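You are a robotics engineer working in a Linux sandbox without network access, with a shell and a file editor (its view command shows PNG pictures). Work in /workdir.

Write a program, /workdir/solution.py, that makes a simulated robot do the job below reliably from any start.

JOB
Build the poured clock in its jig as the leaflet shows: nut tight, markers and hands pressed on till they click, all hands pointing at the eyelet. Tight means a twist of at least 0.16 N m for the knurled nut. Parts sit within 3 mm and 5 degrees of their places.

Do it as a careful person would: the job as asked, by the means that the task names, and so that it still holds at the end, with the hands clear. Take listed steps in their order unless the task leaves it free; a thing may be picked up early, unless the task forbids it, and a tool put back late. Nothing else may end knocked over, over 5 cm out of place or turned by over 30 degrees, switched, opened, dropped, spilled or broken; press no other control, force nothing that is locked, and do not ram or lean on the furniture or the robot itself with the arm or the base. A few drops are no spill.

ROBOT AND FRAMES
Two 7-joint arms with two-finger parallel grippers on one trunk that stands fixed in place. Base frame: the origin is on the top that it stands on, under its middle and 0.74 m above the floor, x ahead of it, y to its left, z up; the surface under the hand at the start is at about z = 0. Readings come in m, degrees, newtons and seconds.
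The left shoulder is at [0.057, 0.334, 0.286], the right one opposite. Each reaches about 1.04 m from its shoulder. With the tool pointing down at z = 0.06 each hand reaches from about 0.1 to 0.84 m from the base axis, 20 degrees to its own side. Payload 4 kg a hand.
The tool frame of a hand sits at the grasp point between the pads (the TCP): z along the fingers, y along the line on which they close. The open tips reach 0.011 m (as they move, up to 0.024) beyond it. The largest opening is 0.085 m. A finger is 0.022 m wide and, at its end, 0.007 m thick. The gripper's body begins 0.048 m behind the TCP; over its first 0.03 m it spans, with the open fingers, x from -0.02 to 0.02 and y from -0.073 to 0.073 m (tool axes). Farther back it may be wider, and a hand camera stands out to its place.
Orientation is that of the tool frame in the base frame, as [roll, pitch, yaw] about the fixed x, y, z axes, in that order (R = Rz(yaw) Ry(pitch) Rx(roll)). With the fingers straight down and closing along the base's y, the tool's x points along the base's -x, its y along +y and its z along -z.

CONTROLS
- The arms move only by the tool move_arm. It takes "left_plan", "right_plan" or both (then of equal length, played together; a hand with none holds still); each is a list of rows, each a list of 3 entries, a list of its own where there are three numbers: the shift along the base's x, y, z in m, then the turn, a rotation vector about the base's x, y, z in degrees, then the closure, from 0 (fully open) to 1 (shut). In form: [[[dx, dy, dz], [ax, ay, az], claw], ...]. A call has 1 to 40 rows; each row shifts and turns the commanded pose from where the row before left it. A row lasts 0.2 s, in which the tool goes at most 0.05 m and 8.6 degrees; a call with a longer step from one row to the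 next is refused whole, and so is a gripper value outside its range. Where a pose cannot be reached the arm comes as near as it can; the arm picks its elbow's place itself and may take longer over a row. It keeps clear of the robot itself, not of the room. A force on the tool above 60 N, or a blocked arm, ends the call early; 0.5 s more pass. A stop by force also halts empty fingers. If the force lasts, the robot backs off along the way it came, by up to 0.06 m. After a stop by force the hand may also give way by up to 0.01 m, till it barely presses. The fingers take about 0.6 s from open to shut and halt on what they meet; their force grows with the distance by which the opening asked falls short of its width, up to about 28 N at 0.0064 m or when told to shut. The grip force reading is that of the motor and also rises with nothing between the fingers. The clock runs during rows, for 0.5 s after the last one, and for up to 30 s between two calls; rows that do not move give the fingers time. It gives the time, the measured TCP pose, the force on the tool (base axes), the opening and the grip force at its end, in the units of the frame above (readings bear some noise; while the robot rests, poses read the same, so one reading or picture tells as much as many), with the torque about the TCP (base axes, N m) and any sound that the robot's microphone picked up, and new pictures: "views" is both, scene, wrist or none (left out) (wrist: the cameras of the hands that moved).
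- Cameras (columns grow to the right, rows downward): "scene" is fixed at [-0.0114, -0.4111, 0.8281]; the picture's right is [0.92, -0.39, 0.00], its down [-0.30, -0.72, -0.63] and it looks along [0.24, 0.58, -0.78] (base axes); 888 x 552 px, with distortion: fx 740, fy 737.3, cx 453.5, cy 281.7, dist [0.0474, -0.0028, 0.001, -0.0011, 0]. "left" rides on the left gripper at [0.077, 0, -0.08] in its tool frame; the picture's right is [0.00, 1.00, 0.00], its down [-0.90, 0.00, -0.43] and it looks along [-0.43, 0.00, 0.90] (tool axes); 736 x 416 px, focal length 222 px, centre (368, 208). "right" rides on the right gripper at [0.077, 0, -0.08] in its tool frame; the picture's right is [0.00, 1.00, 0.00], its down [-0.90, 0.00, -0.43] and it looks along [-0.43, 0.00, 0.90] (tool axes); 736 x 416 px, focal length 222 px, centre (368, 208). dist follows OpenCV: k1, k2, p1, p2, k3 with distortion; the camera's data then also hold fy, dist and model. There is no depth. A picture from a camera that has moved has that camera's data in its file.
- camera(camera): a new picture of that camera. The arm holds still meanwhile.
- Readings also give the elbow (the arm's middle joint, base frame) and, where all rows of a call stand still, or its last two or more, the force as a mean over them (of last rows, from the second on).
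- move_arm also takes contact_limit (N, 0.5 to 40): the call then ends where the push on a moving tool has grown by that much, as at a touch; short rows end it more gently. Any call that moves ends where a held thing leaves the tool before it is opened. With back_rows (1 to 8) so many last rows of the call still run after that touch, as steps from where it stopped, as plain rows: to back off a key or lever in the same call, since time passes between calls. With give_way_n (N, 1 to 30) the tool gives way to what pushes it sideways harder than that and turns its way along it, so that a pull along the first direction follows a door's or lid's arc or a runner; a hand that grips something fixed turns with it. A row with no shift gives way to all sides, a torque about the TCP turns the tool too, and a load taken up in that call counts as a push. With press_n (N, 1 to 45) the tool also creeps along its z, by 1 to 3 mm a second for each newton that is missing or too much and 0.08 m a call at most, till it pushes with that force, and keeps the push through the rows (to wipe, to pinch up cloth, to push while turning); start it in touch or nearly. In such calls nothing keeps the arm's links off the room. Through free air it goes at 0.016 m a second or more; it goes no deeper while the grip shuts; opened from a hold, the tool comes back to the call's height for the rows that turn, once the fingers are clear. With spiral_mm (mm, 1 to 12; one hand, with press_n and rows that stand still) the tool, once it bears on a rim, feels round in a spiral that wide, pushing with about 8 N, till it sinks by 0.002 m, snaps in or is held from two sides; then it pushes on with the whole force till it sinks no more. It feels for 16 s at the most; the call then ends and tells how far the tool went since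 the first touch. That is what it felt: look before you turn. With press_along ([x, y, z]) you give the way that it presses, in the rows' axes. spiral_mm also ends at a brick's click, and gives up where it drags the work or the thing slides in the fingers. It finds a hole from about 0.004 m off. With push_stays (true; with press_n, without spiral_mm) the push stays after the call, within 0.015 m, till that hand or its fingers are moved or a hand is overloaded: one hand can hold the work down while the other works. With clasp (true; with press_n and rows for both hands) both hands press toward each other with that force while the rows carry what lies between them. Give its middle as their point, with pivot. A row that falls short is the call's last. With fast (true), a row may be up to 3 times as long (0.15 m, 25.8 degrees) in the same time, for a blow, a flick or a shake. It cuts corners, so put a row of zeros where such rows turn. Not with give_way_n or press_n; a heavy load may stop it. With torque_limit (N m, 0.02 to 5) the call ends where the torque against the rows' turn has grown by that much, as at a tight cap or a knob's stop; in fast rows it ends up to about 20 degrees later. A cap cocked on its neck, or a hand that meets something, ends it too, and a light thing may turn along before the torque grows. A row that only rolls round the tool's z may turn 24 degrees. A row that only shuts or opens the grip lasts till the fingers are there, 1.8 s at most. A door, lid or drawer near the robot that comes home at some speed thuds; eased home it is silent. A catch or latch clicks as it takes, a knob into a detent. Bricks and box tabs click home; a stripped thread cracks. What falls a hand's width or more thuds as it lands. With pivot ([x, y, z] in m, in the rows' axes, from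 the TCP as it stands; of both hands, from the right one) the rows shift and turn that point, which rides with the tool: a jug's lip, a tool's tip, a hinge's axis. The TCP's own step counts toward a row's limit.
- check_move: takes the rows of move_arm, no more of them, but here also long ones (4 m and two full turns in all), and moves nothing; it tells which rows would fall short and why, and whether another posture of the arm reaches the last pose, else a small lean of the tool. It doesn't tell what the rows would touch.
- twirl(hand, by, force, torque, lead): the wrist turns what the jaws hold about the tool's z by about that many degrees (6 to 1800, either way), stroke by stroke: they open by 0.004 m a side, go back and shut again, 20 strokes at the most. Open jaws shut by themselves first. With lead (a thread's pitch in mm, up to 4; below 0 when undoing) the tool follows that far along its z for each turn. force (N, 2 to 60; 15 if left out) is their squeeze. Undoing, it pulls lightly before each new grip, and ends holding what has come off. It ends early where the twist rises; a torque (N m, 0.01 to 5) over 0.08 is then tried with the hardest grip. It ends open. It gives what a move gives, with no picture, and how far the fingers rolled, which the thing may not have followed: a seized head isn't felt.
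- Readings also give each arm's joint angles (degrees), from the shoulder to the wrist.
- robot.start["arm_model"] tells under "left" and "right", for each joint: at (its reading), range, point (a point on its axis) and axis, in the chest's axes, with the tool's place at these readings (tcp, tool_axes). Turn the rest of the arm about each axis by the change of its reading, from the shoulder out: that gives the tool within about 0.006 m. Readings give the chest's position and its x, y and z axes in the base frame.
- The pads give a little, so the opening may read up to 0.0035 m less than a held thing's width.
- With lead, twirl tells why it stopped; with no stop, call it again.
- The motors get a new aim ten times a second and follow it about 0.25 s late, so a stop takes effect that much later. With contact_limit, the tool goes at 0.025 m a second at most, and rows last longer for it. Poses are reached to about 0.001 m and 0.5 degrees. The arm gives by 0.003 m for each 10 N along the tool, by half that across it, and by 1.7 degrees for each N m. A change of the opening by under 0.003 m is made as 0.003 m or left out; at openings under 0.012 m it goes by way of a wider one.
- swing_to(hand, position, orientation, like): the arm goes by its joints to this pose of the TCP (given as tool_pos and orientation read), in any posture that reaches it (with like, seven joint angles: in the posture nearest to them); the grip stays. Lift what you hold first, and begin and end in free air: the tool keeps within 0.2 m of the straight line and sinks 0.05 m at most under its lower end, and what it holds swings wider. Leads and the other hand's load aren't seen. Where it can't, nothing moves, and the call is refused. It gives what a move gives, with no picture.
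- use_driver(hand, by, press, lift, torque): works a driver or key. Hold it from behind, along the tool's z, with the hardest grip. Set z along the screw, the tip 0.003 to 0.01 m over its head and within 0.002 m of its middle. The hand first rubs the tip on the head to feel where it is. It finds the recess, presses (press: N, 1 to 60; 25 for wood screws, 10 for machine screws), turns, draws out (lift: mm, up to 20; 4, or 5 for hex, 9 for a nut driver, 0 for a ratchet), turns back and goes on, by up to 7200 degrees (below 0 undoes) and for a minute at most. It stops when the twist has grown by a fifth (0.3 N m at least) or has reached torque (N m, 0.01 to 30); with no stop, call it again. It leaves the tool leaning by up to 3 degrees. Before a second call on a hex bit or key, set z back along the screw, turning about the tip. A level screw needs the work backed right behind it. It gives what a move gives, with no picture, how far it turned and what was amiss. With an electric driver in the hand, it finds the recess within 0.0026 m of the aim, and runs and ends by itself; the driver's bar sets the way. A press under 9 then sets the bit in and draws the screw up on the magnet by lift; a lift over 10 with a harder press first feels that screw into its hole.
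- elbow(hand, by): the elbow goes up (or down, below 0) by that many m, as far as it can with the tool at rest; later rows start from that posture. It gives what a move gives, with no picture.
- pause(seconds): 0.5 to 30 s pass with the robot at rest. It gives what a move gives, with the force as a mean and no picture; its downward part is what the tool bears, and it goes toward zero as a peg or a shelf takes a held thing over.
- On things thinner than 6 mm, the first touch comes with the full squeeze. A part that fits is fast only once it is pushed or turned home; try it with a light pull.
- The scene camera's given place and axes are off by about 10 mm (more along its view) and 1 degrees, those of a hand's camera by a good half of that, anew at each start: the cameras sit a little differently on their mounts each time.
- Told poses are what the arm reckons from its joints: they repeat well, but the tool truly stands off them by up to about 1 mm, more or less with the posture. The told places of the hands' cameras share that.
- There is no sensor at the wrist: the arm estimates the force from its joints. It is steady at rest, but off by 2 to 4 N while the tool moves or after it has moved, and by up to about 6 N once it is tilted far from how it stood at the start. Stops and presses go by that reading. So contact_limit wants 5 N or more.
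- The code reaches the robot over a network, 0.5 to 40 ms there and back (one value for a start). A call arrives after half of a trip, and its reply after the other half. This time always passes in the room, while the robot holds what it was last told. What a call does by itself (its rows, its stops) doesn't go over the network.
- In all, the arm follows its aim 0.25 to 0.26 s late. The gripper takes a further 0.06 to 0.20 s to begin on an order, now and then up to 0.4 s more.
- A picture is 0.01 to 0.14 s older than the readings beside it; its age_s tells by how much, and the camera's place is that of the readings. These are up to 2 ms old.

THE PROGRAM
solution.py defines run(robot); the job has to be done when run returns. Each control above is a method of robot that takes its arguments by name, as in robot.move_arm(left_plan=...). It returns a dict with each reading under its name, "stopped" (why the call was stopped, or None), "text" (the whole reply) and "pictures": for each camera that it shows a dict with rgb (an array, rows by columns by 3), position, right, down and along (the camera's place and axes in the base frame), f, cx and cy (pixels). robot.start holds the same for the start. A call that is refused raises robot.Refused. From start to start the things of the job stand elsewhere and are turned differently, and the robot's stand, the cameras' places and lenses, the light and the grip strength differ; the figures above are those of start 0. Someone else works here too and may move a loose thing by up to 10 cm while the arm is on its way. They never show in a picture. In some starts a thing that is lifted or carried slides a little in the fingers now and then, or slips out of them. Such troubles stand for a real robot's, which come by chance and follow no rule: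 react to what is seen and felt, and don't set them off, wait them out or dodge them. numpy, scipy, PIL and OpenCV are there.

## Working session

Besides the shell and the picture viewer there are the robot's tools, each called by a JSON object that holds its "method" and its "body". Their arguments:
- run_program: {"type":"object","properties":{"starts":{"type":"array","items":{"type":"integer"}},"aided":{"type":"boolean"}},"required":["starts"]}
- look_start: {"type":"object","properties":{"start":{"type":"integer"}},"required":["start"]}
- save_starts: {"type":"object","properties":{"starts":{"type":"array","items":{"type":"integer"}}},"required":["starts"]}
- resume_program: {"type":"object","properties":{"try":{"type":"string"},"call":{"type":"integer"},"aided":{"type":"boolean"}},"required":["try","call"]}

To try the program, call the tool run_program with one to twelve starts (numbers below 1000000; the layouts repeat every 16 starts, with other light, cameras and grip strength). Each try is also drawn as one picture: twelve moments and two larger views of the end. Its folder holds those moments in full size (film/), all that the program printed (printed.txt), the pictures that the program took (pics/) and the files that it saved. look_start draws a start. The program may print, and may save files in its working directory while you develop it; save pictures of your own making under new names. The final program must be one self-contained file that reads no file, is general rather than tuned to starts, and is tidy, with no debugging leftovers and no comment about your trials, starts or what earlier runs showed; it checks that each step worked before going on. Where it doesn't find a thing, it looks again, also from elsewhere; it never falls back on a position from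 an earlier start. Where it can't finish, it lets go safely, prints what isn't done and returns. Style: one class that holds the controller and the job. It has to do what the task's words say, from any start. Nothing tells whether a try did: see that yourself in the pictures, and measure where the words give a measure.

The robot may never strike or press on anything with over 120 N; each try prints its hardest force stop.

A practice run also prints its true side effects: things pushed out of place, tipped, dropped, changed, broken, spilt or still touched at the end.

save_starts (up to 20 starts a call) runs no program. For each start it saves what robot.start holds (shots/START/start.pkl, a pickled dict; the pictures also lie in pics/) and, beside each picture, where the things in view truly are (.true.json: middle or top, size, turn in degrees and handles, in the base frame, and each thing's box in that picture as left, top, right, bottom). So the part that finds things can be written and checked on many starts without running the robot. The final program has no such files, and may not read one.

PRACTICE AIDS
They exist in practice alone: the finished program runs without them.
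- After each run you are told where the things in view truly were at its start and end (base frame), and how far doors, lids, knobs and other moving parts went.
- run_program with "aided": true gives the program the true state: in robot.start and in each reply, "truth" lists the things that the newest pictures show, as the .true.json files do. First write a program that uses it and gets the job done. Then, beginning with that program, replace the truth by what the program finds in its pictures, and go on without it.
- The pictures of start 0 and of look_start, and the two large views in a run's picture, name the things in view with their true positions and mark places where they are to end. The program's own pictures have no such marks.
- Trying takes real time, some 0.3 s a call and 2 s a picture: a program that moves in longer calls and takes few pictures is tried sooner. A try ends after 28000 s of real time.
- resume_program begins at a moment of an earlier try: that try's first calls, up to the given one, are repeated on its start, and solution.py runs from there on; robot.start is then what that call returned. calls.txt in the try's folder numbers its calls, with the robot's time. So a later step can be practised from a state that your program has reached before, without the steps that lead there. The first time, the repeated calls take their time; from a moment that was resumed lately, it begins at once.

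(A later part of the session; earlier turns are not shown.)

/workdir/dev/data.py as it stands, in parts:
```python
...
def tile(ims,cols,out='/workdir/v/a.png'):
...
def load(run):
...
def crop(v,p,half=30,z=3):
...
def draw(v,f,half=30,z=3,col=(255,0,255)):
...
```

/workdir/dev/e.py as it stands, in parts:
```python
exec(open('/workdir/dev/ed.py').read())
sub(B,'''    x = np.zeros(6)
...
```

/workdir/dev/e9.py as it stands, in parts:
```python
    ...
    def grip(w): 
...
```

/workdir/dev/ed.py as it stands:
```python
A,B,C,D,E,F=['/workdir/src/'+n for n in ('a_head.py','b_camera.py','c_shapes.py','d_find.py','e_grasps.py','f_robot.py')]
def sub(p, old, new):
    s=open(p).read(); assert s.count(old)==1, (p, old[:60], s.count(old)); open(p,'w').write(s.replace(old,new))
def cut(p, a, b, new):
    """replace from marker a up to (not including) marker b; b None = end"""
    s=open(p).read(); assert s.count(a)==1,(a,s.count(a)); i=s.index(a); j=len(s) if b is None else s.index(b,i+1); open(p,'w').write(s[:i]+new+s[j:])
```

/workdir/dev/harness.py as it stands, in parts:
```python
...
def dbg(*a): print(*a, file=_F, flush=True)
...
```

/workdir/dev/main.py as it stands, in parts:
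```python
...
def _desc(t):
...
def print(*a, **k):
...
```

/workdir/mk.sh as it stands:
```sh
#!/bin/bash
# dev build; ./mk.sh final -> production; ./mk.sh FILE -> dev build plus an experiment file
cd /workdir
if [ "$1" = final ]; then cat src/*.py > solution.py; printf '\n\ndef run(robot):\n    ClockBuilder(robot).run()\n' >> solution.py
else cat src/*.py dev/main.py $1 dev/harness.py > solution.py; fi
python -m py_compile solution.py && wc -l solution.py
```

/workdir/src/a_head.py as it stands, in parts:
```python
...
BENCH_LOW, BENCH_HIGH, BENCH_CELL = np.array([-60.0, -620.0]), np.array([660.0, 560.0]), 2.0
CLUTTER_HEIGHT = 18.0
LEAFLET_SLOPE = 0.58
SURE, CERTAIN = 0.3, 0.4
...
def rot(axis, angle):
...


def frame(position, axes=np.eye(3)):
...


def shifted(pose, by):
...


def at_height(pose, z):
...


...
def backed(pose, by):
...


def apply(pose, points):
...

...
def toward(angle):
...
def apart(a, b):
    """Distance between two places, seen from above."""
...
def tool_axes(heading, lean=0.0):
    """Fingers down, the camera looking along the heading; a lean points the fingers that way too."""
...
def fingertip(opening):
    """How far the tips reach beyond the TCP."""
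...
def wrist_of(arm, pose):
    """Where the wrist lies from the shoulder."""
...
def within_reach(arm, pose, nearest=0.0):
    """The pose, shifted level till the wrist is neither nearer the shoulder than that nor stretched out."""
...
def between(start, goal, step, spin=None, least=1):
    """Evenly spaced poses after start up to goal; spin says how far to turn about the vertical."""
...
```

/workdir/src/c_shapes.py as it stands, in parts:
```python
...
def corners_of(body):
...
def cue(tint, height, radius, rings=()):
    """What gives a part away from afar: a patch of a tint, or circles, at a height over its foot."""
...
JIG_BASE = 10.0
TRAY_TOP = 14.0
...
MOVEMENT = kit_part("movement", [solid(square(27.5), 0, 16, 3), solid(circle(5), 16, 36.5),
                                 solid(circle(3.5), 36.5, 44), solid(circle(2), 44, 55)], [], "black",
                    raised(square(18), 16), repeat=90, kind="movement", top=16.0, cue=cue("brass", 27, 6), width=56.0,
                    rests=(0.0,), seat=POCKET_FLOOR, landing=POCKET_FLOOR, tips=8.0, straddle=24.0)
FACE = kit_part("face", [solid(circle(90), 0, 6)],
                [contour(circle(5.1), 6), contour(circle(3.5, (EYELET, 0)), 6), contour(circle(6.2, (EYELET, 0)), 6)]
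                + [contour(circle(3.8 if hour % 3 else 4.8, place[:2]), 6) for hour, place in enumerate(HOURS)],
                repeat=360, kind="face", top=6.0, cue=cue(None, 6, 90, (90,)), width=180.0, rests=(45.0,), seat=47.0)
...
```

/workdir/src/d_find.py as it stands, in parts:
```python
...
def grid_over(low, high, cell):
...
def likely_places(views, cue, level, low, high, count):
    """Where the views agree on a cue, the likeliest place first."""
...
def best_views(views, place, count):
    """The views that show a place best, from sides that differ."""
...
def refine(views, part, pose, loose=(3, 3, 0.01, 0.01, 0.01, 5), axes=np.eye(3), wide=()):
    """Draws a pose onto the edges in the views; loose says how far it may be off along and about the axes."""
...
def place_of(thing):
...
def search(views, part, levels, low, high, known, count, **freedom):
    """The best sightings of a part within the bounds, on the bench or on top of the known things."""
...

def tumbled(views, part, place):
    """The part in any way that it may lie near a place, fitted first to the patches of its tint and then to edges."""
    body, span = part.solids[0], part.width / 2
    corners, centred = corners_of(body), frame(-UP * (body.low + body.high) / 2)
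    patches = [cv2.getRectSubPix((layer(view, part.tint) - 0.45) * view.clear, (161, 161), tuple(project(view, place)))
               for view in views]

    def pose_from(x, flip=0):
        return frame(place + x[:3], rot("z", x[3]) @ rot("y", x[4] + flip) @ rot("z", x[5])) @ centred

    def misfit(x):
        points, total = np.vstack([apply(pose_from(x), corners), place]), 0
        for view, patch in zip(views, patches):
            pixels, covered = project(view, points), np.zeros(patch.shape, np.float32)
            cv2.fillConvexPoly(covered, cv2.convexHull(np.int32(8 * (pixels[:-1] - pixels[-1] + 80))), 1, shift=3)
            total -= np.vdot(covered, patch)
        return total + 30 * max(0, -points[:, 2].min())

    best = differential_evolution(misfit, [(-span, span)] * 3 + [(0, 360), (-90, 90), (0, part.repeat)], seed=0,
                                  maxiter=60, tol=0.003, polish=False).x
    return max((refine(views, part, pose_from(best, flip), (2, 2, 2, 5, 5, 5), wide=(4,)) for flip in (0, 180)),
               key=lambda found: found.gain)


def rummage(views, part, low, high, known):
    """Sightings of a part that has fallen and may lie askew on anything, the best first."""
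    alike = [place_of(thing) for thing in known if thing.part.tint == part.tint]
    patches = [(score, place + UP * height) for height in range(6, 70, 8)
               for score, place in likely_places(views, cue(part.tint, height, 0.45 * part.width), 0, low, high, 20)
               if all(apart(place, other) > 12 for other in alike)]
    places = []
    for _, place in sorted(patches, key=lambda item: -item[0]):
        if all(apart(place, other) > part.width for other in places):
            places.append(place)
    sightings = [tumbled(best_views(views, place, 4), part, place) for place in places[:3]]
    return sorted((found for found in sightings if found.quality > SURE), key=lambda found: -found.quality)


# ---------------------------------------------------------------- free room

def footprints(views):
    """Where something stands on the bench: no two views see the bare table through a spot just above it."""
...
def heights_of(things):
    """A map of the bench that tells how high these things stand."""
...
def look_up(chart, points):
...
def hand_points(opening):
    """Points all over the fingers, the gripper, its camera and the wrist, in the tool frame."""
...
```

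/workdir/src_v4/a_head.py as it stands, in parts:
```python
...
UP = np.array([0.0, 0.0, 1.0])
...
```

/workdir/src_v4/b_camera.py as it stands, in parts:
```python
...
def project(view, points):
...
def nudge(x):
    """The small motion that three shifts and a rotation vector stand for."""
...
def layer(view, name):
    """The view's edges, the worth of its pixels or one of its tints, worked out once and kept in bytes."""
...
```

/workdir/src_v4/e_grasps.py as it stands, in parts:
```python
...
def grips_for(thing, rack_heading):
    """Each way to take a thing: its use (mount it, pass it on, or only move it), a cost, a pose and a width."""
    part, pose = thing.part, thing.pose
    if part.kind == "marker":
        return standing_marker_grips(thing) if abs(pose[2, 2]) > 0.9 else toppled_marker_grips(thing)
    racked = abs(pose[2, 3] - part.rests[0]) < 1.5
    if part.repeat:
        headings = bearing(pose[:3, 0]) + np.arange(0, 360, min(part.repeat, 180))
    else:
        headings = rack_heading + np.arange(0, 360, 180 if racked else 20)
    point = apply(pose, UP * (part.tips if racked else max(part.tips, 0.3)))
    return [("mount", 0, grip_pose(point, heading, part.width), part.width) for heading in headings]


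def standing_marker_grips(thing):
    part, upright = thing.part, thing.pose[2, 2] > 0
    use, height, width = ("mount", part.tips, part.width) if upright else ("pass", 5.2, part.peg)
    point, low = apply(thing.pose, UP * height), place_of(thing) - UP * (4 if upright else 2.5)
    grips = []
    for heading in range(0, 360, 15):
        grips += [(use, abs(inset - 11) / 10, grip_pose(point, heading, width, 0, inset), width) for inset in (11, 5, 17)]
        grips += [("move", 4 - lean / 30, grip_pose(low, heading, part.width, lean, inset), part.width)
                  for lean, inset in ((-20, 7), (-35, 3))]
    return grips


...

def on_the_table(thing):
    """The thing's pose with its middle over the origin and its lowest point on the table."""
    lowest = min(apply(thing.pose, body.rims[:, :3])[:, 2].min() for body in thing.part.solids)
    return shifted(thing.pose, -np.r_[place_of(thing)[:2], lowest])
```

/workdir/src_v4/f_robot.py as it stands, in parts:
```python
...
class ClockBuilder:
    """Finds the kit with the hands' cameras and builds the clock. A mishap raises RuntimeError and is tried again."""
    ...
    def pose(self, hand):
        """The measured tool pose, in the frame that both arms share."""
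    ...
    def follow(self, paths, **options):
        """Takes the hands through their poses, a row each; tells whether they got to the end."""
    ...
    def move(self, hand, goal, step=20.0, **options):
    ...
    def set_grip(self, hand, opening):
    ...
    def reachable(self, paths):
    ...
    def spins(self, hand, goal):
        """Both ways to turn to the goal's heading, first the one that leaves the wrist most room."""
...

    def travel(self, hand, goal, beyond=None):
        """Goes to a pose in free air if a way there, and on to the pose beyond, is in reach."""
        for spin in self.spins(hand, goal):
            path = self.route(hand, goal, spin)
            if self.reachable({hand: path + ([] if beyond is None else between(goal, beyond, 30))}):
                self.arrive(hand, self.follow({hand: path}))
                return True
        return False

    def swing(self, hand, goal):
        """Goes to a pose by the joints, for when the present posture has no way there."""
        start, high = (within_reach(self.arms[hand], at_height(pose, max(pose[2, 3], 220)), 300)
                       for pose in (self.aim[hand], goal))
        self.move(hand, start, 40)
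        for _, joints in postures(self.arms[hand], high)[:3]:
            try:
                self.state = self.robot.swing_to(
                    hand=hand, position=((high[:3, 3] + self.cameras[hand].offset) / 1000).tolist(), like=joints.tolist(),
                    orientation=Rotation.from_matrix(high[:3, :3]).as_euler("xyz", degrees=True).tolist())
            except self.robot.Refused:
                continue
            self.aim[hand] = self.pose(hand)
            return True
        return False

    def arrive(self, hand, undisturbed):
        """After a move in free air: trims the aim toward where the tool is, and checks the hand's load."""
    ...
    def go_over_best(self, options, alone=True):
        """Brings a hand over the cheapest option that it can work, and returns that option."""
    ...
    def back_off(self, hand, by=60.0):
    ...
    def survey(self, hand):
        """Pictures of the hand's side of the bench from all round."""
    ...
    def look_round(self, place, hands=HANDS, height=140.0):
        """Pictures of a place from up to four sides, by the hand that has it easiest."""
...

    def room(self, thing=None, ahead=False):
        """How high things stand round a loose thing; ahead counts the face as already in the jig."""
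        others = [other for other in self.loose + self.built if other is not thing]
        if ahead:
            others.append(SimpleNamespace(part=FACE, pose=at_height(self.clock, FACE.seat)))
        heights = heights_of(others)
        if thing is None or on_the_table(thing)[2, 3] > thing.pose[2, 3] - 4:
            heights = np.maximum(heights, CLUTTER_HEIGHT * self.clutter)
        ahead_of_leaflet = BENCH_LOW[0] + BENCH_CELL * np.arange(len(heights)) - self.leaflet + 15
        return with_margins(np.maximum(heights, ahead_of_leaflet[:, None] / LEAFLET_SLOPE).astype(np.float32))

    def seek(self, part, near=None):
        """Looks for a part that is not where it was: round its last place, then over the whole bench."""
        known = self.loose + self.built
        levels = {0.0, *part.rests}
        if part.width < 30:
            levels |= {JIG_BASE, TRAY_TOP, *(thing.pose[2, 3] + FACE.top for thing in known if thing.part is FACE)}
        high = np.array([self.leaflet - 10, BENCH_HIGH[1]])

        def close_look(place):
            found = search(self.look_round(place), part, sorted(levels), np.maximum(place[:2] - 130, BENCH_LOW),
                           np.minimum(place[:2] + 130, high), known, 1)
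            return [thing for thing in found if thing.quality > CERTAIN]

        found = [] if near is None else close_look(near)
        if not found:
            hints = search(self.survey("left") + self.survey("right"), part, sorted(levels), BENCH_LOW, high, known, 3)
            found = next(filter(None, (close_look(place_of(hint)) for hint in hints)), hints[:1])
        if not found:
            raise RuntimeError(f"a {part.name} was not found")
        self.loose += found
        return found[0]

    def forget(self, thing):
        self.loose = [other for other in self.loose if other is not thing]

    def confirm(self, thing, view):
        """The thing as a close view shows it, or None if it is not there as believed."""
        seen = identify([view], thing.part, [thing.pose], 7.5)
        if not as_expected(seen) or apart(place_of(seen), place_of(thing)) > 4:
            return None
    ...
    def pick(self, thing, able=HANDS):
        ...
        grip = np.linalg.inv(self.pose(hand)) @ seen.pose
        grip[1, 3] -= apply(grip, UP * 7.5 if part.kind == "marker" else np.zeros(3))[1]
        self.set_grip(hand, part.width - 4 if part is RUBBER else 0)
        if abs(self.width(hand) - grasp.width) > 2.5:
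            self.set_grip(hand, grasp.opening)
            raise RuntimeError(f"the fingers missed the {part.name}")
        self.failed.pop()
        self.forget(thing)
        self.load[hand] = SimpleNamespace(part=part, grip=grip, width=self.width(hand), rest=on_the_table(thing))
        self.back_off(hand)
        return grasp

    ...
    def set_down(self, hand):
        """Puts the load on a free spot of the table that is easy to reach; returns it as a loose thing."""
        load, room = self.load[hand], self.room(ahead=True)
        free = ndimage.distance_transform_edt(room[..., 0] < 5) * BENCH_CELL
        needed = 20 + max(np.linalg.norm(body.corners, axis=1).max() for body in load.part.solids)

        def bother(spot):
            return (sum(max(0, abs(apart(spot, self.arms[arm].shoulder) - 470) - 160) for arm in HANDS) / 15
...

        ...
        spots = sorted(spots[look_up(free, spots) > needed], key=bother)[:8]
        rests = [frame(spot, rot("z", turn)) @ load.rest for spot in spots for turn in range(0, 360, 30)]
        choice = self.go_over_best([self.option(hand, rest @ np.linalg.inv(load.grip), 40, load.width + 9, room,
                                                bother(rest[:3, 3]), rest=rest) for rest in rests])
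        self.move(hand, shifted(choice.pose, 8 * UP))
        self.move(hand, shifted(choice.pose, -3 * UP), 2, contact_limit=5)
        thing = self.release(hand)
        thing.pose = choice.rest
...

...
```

```bash
cd /workdir && cat > dev/t_tum.py <<'E'
exec(open('/workdir/dev/data.py').read())
ims=[]
for run,a,b,p in (('031_start47',105,122,[415,227,24]),('031_start52',118,135,[371,260,59])):
    d=load('/workdir/runs/'+run); p=np.array(p,float)
    V=[v for v in d.all if a<=v.n<=b][:4]; S=[v for v in d.all if V[-1].n<v.n<=b+56]
    for views in (V,best_views(S,p,4)):
        t=time.time(); f=tumbled(views,MOVEMENT,p+[5,5,5])
        print('%.1fs'%(time.time()-t),apply(f.pose,UP*8),round(np.degrees(np.arccos(f.pose[2,2]))),round(f.fit,2),round(f.quality,2),round(f.gain))
        f.place=apply(f.pose,UP*8)-UP*8
        for v in (f.views*4)[:4]:
            ims.append(draw(v,f,50,2)); _,M=crop(v,f.place+UP*8,50,2); ims.append(cv2.warpAffine(layer(v,'black')*255,M,(200,200)))
    print([(h,round(s,2),q[:2]) for h in range(6,70,8) for s,q in likely_places(V,cue('black',h,25),0,np.array([200,0.]),np.array([500,400.]),2)])
tile(ims,8)
E
python dev/t_tum.py
```

```text
0.9s [415.08 227.11  24.67] 124 0.42 0.42 26
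1.2s [416.7  231.18  18.33] 142 0.21 0.21 -53
[(6, np.float32(0.78), array([417.5, 229.5])), (6, np.float32(0.5), array([333.5, 291. ])), (14, np.float32(0.82), array([416. , 229.5])), (14, np.float32(0.47), array([336.5, 288. ])), (22, np.float32(0.85), array([416., 231.])), (22, np.float32(0.47), array([273.5, 288. ])), (30, np.float32(0.86), array([416., 231.])), (30, np.float32(0.49), array([278. , 283.5])), (38, np.float32(0.86), array([414.5, 229.5])), (38, np.float32(0.51), array([281. , 277.5])), (46, np.float32(0.82), array([414.5, 228. ])), (46, np.float32(0.51), array([285.5, 274.5])), (54, np.float32(0.76), array([413., 225.])), (54, np.float32(0.49), array([288.5, 268.5])), (62, np.float32(0.68), array([413., 225.])), (62, np.float32(0.46), array([293. , 265.5]))]
2.4s [371.04 260.09  56.33] 0 0.55 0.55 122
2.0s [371.14 259.79  56.55] 1 0.47 0.47 76
[(6, np.float32(0.66), array([378.5, 279. ])), (6, np.float32(0.4), array([366.5, 184.5])), (14, np.float32(0.64), array([377. , 277.5])), (14, np.float32(0.45), array([366.5, 184.5])), (22, np.float32(0.59), array([375.5, 277.5])), (22, np.float32(0.48), array([365. , 184.5])), (30, np.float32(0.55), array([372.5, 279. ])), (30, np.float32(0.5), array([363.5, 184.5])), (38, np.float32(0.55), array([369.5, 280.5])), (38, np.float32(0.5), array([363.5, 186. ])), (46, np.float32(0.55), array([377. , 256.5])), (46, np.float32(0.48), array([362., 186.])), (54, np.float32(0.58), array([371., 261.])), (54, np.float32(0.44), array([360.5, 186. ])), (62, np.float32(0.61), array([371. , 262.5])), (62, np.float32(0.38), array([357.5, 184.5]))]
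```

View /workdir/v/a.png

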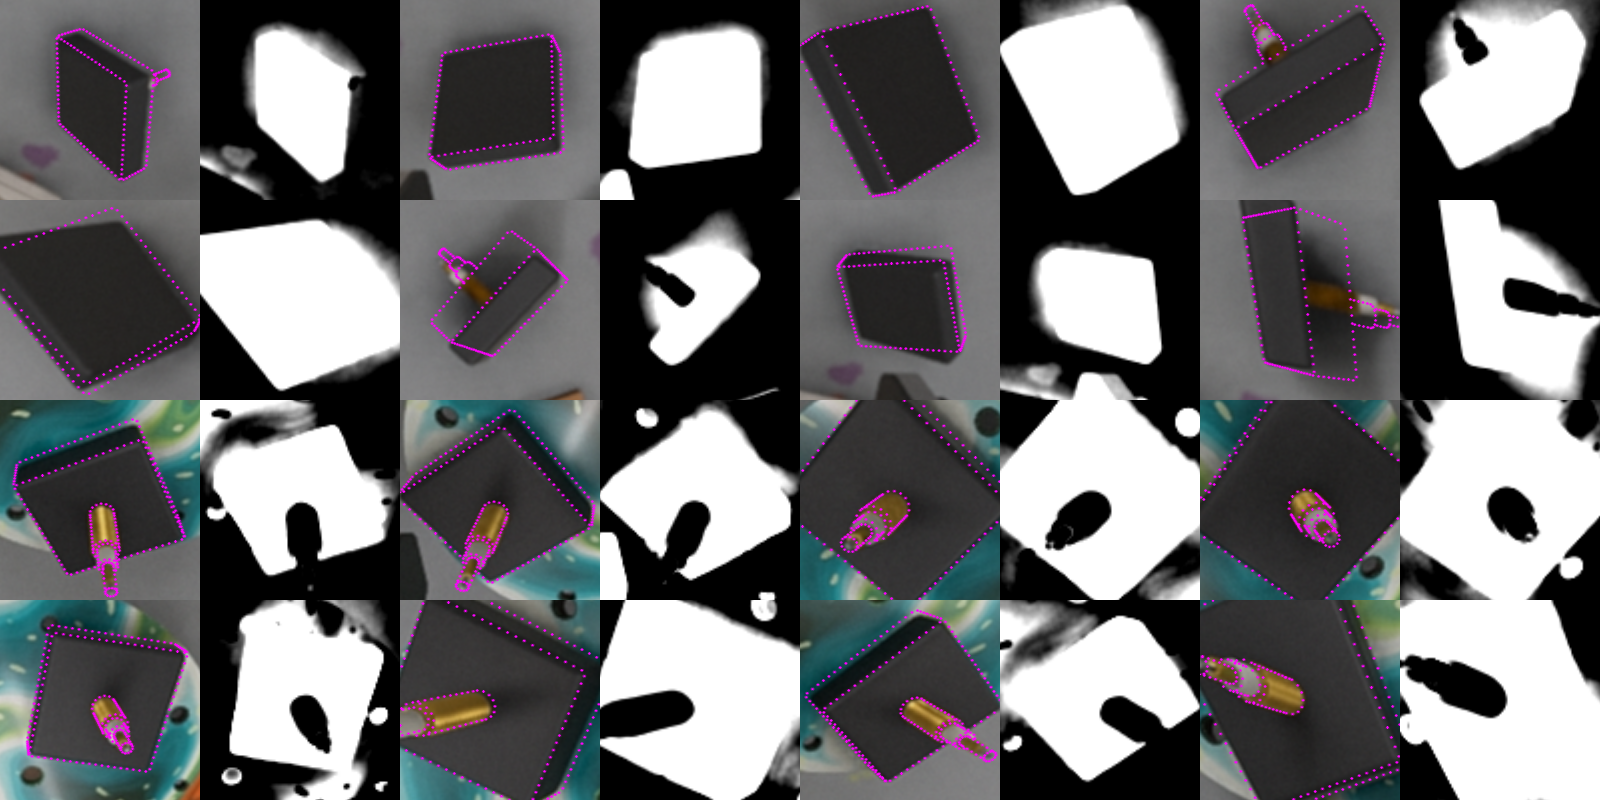

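```bash
cd /workdir && python - <<'E'
exec(open('dev/ed.py').read())
cut(D,'def tumbled(views','''

# ---------------------------------------------------------------- free room''','''def tumbled(views, part, place):
    """The part in any way that it may lie near a place: fitted by its silhouette, then drawn onto its edges."""
    body, span = part.solids[0], part.width / 2 + 3
    corners, centred = corners_of(body), frame(-UP * (body.low + body.high) / 2)
    patches = [[cv2.getRectSubPix(image * view.clear, (201, 201), tuple(project(view, place))) for image in
                (layer(view, part.tint) - 0.45, 3 * cv2.GaussianBlur(np.linalg.norm(layer(view, "edges"), axis=2), (0, 0), 1))]
               for view in views]

    def pose_from(x, flip=0):
        return frame(x[:3], rot("z", x[3]) @ rot("y", x[4] + flip) @ rot("z", x[5])) @ centred

    def misfit(x):
        points = np.vstack([apply(pose_from(x), corners), place])
        total = 100 * max(0, -points[:, 2].min())
        for view, (tint, edges) in zip(views, patches):
            pixels, inside, rim = project(view, points), np.zeros_like(tint), np.zeros_like(tint)
            hull = cv2.convexHull(np.int32(8 * (pixels[:-1] - pixels[-1] + 100)))
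            total -= np.vdot(cv2.fillConvexPoly(inside, hull, 1, shift=3), tint)
            total -= np.vdot(cv2.polylines(rim, [hull], True, 1, shift=3), edges)
        return total

    bounds = [*(place[:2, None] + [-span, span]), (max(0, place[2] - 2 * span), place[2] + 2 * span),
              (0, 360), (-90, 90), (0, part.repeat)]
    best = differential_evolution(misfit, bounds, seed=0, maxiter=70, tol=0.003, polish=False).x
    return max((refine(views, part, pose_from(best, flip), (2, 2, 2, 5, 5, 5), wide=(4,)) for flip in (0, 180)),
               key=lambda found: found.gain)


def rummage(views, part, low, high, known):
    """Sightings of a part that has fallen and may lie askew on anything, the best first."""
    alike = [place_of(thing) for thing in known if thing.part.tint == part.tint]
    patches = [(score, place + UP * height) for height in range(6, 70, 8)
               for score, place in likely_places(views, cue(part.tint, height, 0.45 * part.width), 0, low, high, 20)
               if all(apart(place, other) > 12 for other in alike)]
    places = []
    for _, place in sorted(patches, key=lambda item: -item[0]):
        if all(apart(place, other) > part.width for other in places):
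            places.append(place)
    sightings = [tumbled(best_views(views, place, 4), part, place) for place in places[:3]]
    return sorted((found for found in sightings if found.quality > SURE), key=lambda found: -found.quality)
''')
sub(E,'''    racked = abs''','''    if pose[2, 2] < np.cos(np.radians(6)):
        return askew_grips(thing)
    racked = abs''')
sub(E,'''def standing_marker_grips''','''def askew_grips(thing):
    """A part that lies askew is taken by its sides, best at a slant from which it can be set down upright."""
    part, grips = thing.part, []
    for heading in range(0, 360, part.repeat or 180):
        for lean in range(-180, 180, 15):
            for along, depth in ((0, 6), (0, 0), (-0.3, 3), (0.3, 3)):
                point = UP * part.top / 2 + along * part.width * toward(heading)
                pose = thing.pose @ backed(frame(point, tool_axes(heading, lean)), fingertip(part.width) - depth)
                cost = max(0, lean - 30, -50 - lean) / 15 + abs(along) - depth / 20 + 2 * (1 + pose[2, 2])
                grips += [("move", cost, pose, part.width)] if pose[2, 2] < -0.35 else []
    return grips


def standing_marker_grips''')
cut(E,'def on_the_table',None,'''def on_the_table(part, pose):
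    """The pose with the part's middle over the origin and its lowest point on the table."""
    lowest = min(apply(pose, corners_of(body))[:, 2].min() for body in part.solids)
    return shifted(pose, -np.r_[apply(pose, part.middle)[:2], lowest])


def stances_for(load):
    """How a held part may be set down, each way with a cost: a marker as it lay, the rest as upright as can be."""
    if load.part.kind == "marker":
        return [(0, on_the_table(load.part, load.rest))]
    return [(abs(tilt) / 12, on_the_table(load.part, nudge(np.r_[0, 0, 0, tilt * load.grip[1, :3]])))
            for tilt in range(-105, 106, 15)]
''')
sub(F,'rest=on_the_table(thing))\n        self.back_off(hand)','rest=thing.pose)\n        self.arrive(hand, self.move(hand, shifted(self.aim[hand], 15 * UP), 5))')
cut(F,'    def room(self','        heights = heights_of(others)','''    def room(self, thing=None, ahead=False, clutter=LOW_CLUTTER):
        """How high things stand round a loose thing; ahead counts the face as already in the jig."""
        others = [other for other in self.loose + self.built if other is not thing]
        if ahead:
            others.append(SimpleNamespace(part=FACE, pose=at_height(self.clock, FACE.seat)))
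''')
sub(F,'''on_the_table(thing)[2, 3] > thing.pose[2, 3] - 4:
            heights = np.maximum(heights, CLUTTER_HEIGHT * self.clutter)''','''on_the_table(thing.part, thing.pose)[2, 3] > thing.pose[2, 3] - 4:
            heights = np.maximum(heights, clutter * self.clutter)''')
sub(A,'CLUTTER_HEIGHT = 18.0','LOW_CLUTTER, TALL_CLUTTER = 18.0, 46.0')
cut(F,'        rests = [frame(spot','        self.move(hand, shifted(choice.pose, 8','''        rests = [(cost + bother(spot), frame(spot, rot("z", turn)) @ stance)
                 for cost, stance in stances_for(load) for spot in spots for turn in range(0, 360, 30)]
        options = [self.option(hand, pose, 0, load.width + 9, room, cost, rest=rest) for cost, rest in rests
                   for pose in [rest @ np.linalg.inv(load.grip)] if pose[2, 2] < -0.35]
        for option in options:
            option.hover = shifted(option.pose, 25 * UP)
        choice = self.go_over_best(options)
''')
cut(F,'    def travel(self','    def swing(self','''    def low_route(self, hand, goal, spin):
        """A way that keeps the load just clear of what stands on the bench, bowed round what is tall."""
        arm, start, load = self.arms[hand], self.aim[hand], self.load[hand]
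        points = np.vstack([hand_points(round(load.width))] + [apply(load.grip, body.rims[:, :3]) for body in load.part.solids])
        floor = np.maximum(ndimage.maximum_filter(self.room(clutter=TALL_CLUTTER)[..., 0], 15), 10) + 12
        nearest = min(np.hypot(*wrist_of(arm, pose)[:2]) for pose in (start, goal))
        straight = [start] + between(start, goal, 20, spin)
        aside = np.outer(np.sin(np.linspace(0, np.pi, len(straight))), np.cross(UP, goal[:3, 3] - start[:3, 3]))
        ways = []
        for bow in (0, -0.15, 0.15, -0.3, 0.3):
            poses = [within_reach(arm, shifted(pose, bow * by), nearest) for pose, by in zip(straight, aside)]
            levels = ndimage.maximum_filter1d([pose[2, 3] + max(look_up(floor, places) - places[:, 2])
                                               for pose in poses for places in [apply(pose, points)]], 3)
            ways.append((levels.mean() + 15 * abs(bow), list(map(at_height, poses, levels))))
        path = []
        for pose in min(ways, key=lambda way: way[0])[1] + [goal]:
            path += between((path or [start])[-1], pose, 28, least=0)
        return path + [goal]

    def travel(self, hand, goal, beyond=None):
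        """Goes to a pose in free air if a way there, and on to the pose beyond, is in reach. Loads are kept low."""
        low = self.load[hand] and max(self.aim[hand][2, 2], goal[2, 2]) < -0.8
        for spin in self.spins(hand, goal):
            for route in (self.low_route, self.route) if low else (self.route,):
                path = route(hand, goal, spin)
                if self.reachable({hand: path + ([] if beyond is None else between(goal, beyond, 30))}):
                    self.arrive(hand, self.follow({hand: path}))
                    return True
        return False

''')
cut(F,'    def seek(self','    def forget(self','''    def seek(self, part, near=None):
        """Looks for a part that is not where it was: round its last place, then over the whole bench."""
        known = self.loose + self.built
        levels = {0.0, *part.rests}
        if part is not FACE:
            levels |= {JIG_BASE, TRAY_TOP, *(thing.pose[2, 3] + FACE.top for thing in known if thing.part is FACE)}
        far_end = np.array([self.leaflet - 10, BENCH_HIGH[1]])

        def sightings(views, low, high, count):
            found = search(views, part, sorted(levels), low, high, known, count)
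            if part.kind != "hand" and part.tint not in (None, "plain") and not (found and found[0].quality > CERTAIN):
                found = rummage(views, part, low, high, known) + found
            return found

        def close_look(place):
            found = sightings(self.look_round(place), np.maximum(place[:2] - 130, BENCH_LOW),
                              np.minimum(place[:2] + 130, far_end), 1)
            return [thing for thing in found if thing.quality > (SURE if part is MOVEMENT else CERTAIN)]

        found = [] if near is None else close_look(near)
        if not found:
            hints = sightings(self.survey("left") + self.survey("right"), BENCH_LOW, far_end, 3)
            found = next(filter(None, (close_look(place_of(hint)) for hint in hints)), hints)
        if not found:
            raise RuntimeError(f"a {part.name} was not found")
        self.loose.append(found[0])
        return found[0]

''')
E
cat > dev/t_tum.py <<'E'
exec(open('/workdir/dev/data.py').read())
ims=[]
for run,a,b in (('031_start47',105,122),('031_start52',118,135)):
    d=load('/workdir/runs/'+run)
    V=[v for v in d.all if a<=v.n<=b][:4]; S=[v for v in d.all if V[-1].n<v.n<=b+56]
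    for views,lo,hi in ((V,np.array([200,0.]),np.array([500,400.])),(S,BENCH_LOW,np.array([535,560.]))):
        t=time.time(); F=rummage(views,MOVEMENT,lo,hi,[])
        print('%.1fs'%(time.time()-t),[(apply(f.pose,UP*8),round(np.degrees(np.arccos(f.pose[2,2]))),round(f.quality,2),round(f.gain)) for f in F])
E
python dev/t_tum.py; grep -h "stock movement" runs/031*/dbg.txt | awk '{print $NF}' | tr '\n' ' '
```

```text
7.2s [(array([415.35, 226.65,  25.3 ]), 121, np.float64(0.42), 27)]
6.5s [(array([416.09, 226.1 ,  25.45]), 126, np.float64(0.39), 14)]
6.7s [(array([371.03, 260.08,  56.34]), 0, np.float64(0.56), 124)]
5.8s []
q0.49 q0.62 q0.57 q0.52 q0.61 q0.44 q0.55 q0.63 q0.44 q0.48 
```

```bash
cd /workdir && python - <<'E'
exec(open('dev/ed.py').read())
sub(D,'''    alike = [place_of(thing) for thing in known if thing.part.tint == part.tint]
''','''    floors, alike = heights_of(known), [place_of(thing) for thing in known if thing.part.tint == part.tint]
''')
sub(D,'''               if all(apart(place, other) > 12 for other in alike)]''','''               if look_up(floors, place) < 90 and all(apart(place, other) > 12 for other in alike)]''')
open('dev/main.py','a').write('''
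_tum = tumbled
def tumbled(views, part, place):
    r = _tum(views, part, place)
    dbg('  * tumbled', place, '->', _desc(r), 'fit %.2f' % r.fit)
    return r
''')
E
cat > dev/x22.py <<'E'
import os as _os
_rng = np.random.default_rng(int(_os.getcwd().split('start')[-1]) + SEED)
_line_up = ClockBuilder.line_up
def line_up(self, hand, place, turns, above):
    load = self.load[hand]
    todo = DROPS.get(load.part.name)
    if todo:
        kind = todo.pop(0)
        if kind == 'jig':
            p = apply(self.clock, place) + _rng.uniform(15, 90) * toward(_rng.uniform(0, 360))
            p[2] = look_up(ndimage.maximum_filter(self.room()[..., 0], 45 if load.part is MOVEMENT else 15), p) + 12
            lean = 0
        else:
            free = ndimage.distance_transform_edt(self.room()[..., 0] < 5) * BENCH_CELL
            spots = grid_over((200, -250), (450, 330), 10).reshape(-1, 3)
            spots = spots[look_up(free, spots) > (45 if kind == 'high' else -1)]
            p = spots[_rng.integers(len(spots))].copy()
            p[2] = 110 if kind == 'high' else look_up(ndimage.maximum_filter(self.room(clutter=46)[..., 0], 45), p) + 22
            lean = -_rng.uniform(30, 60) if kind == 'high' else 0
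        self.go_over_best([self.option(hand, frame(p, rot('z', t) @ rot('y', lean * s)) @ np.linalg.inv(load.grip), 0, 0) for t in range(0, 360, 30) for s in (1, -1)])
        dbg('  * DROP', kind, load.part.name, p)
        self.set_grip(hand, 85)
        self.move(hand, shifted(self.aim[hand], 40 * UP))
        self.set_grip(hand, 0)
        self.arrive(hand, True)
    return _line_up(self, hand, place, turns, above)
ClockBuilder.line_up = line_up
E
(echo "SEED = 0; DROPS = {'movement': ['jig', 'high', 'jig']}"; cat dev/x22.py) > dev/x23.py; ./mk.sh dev/x23.py; echo 2 > dev/last.txt
```

```text
1717 solution.py
```

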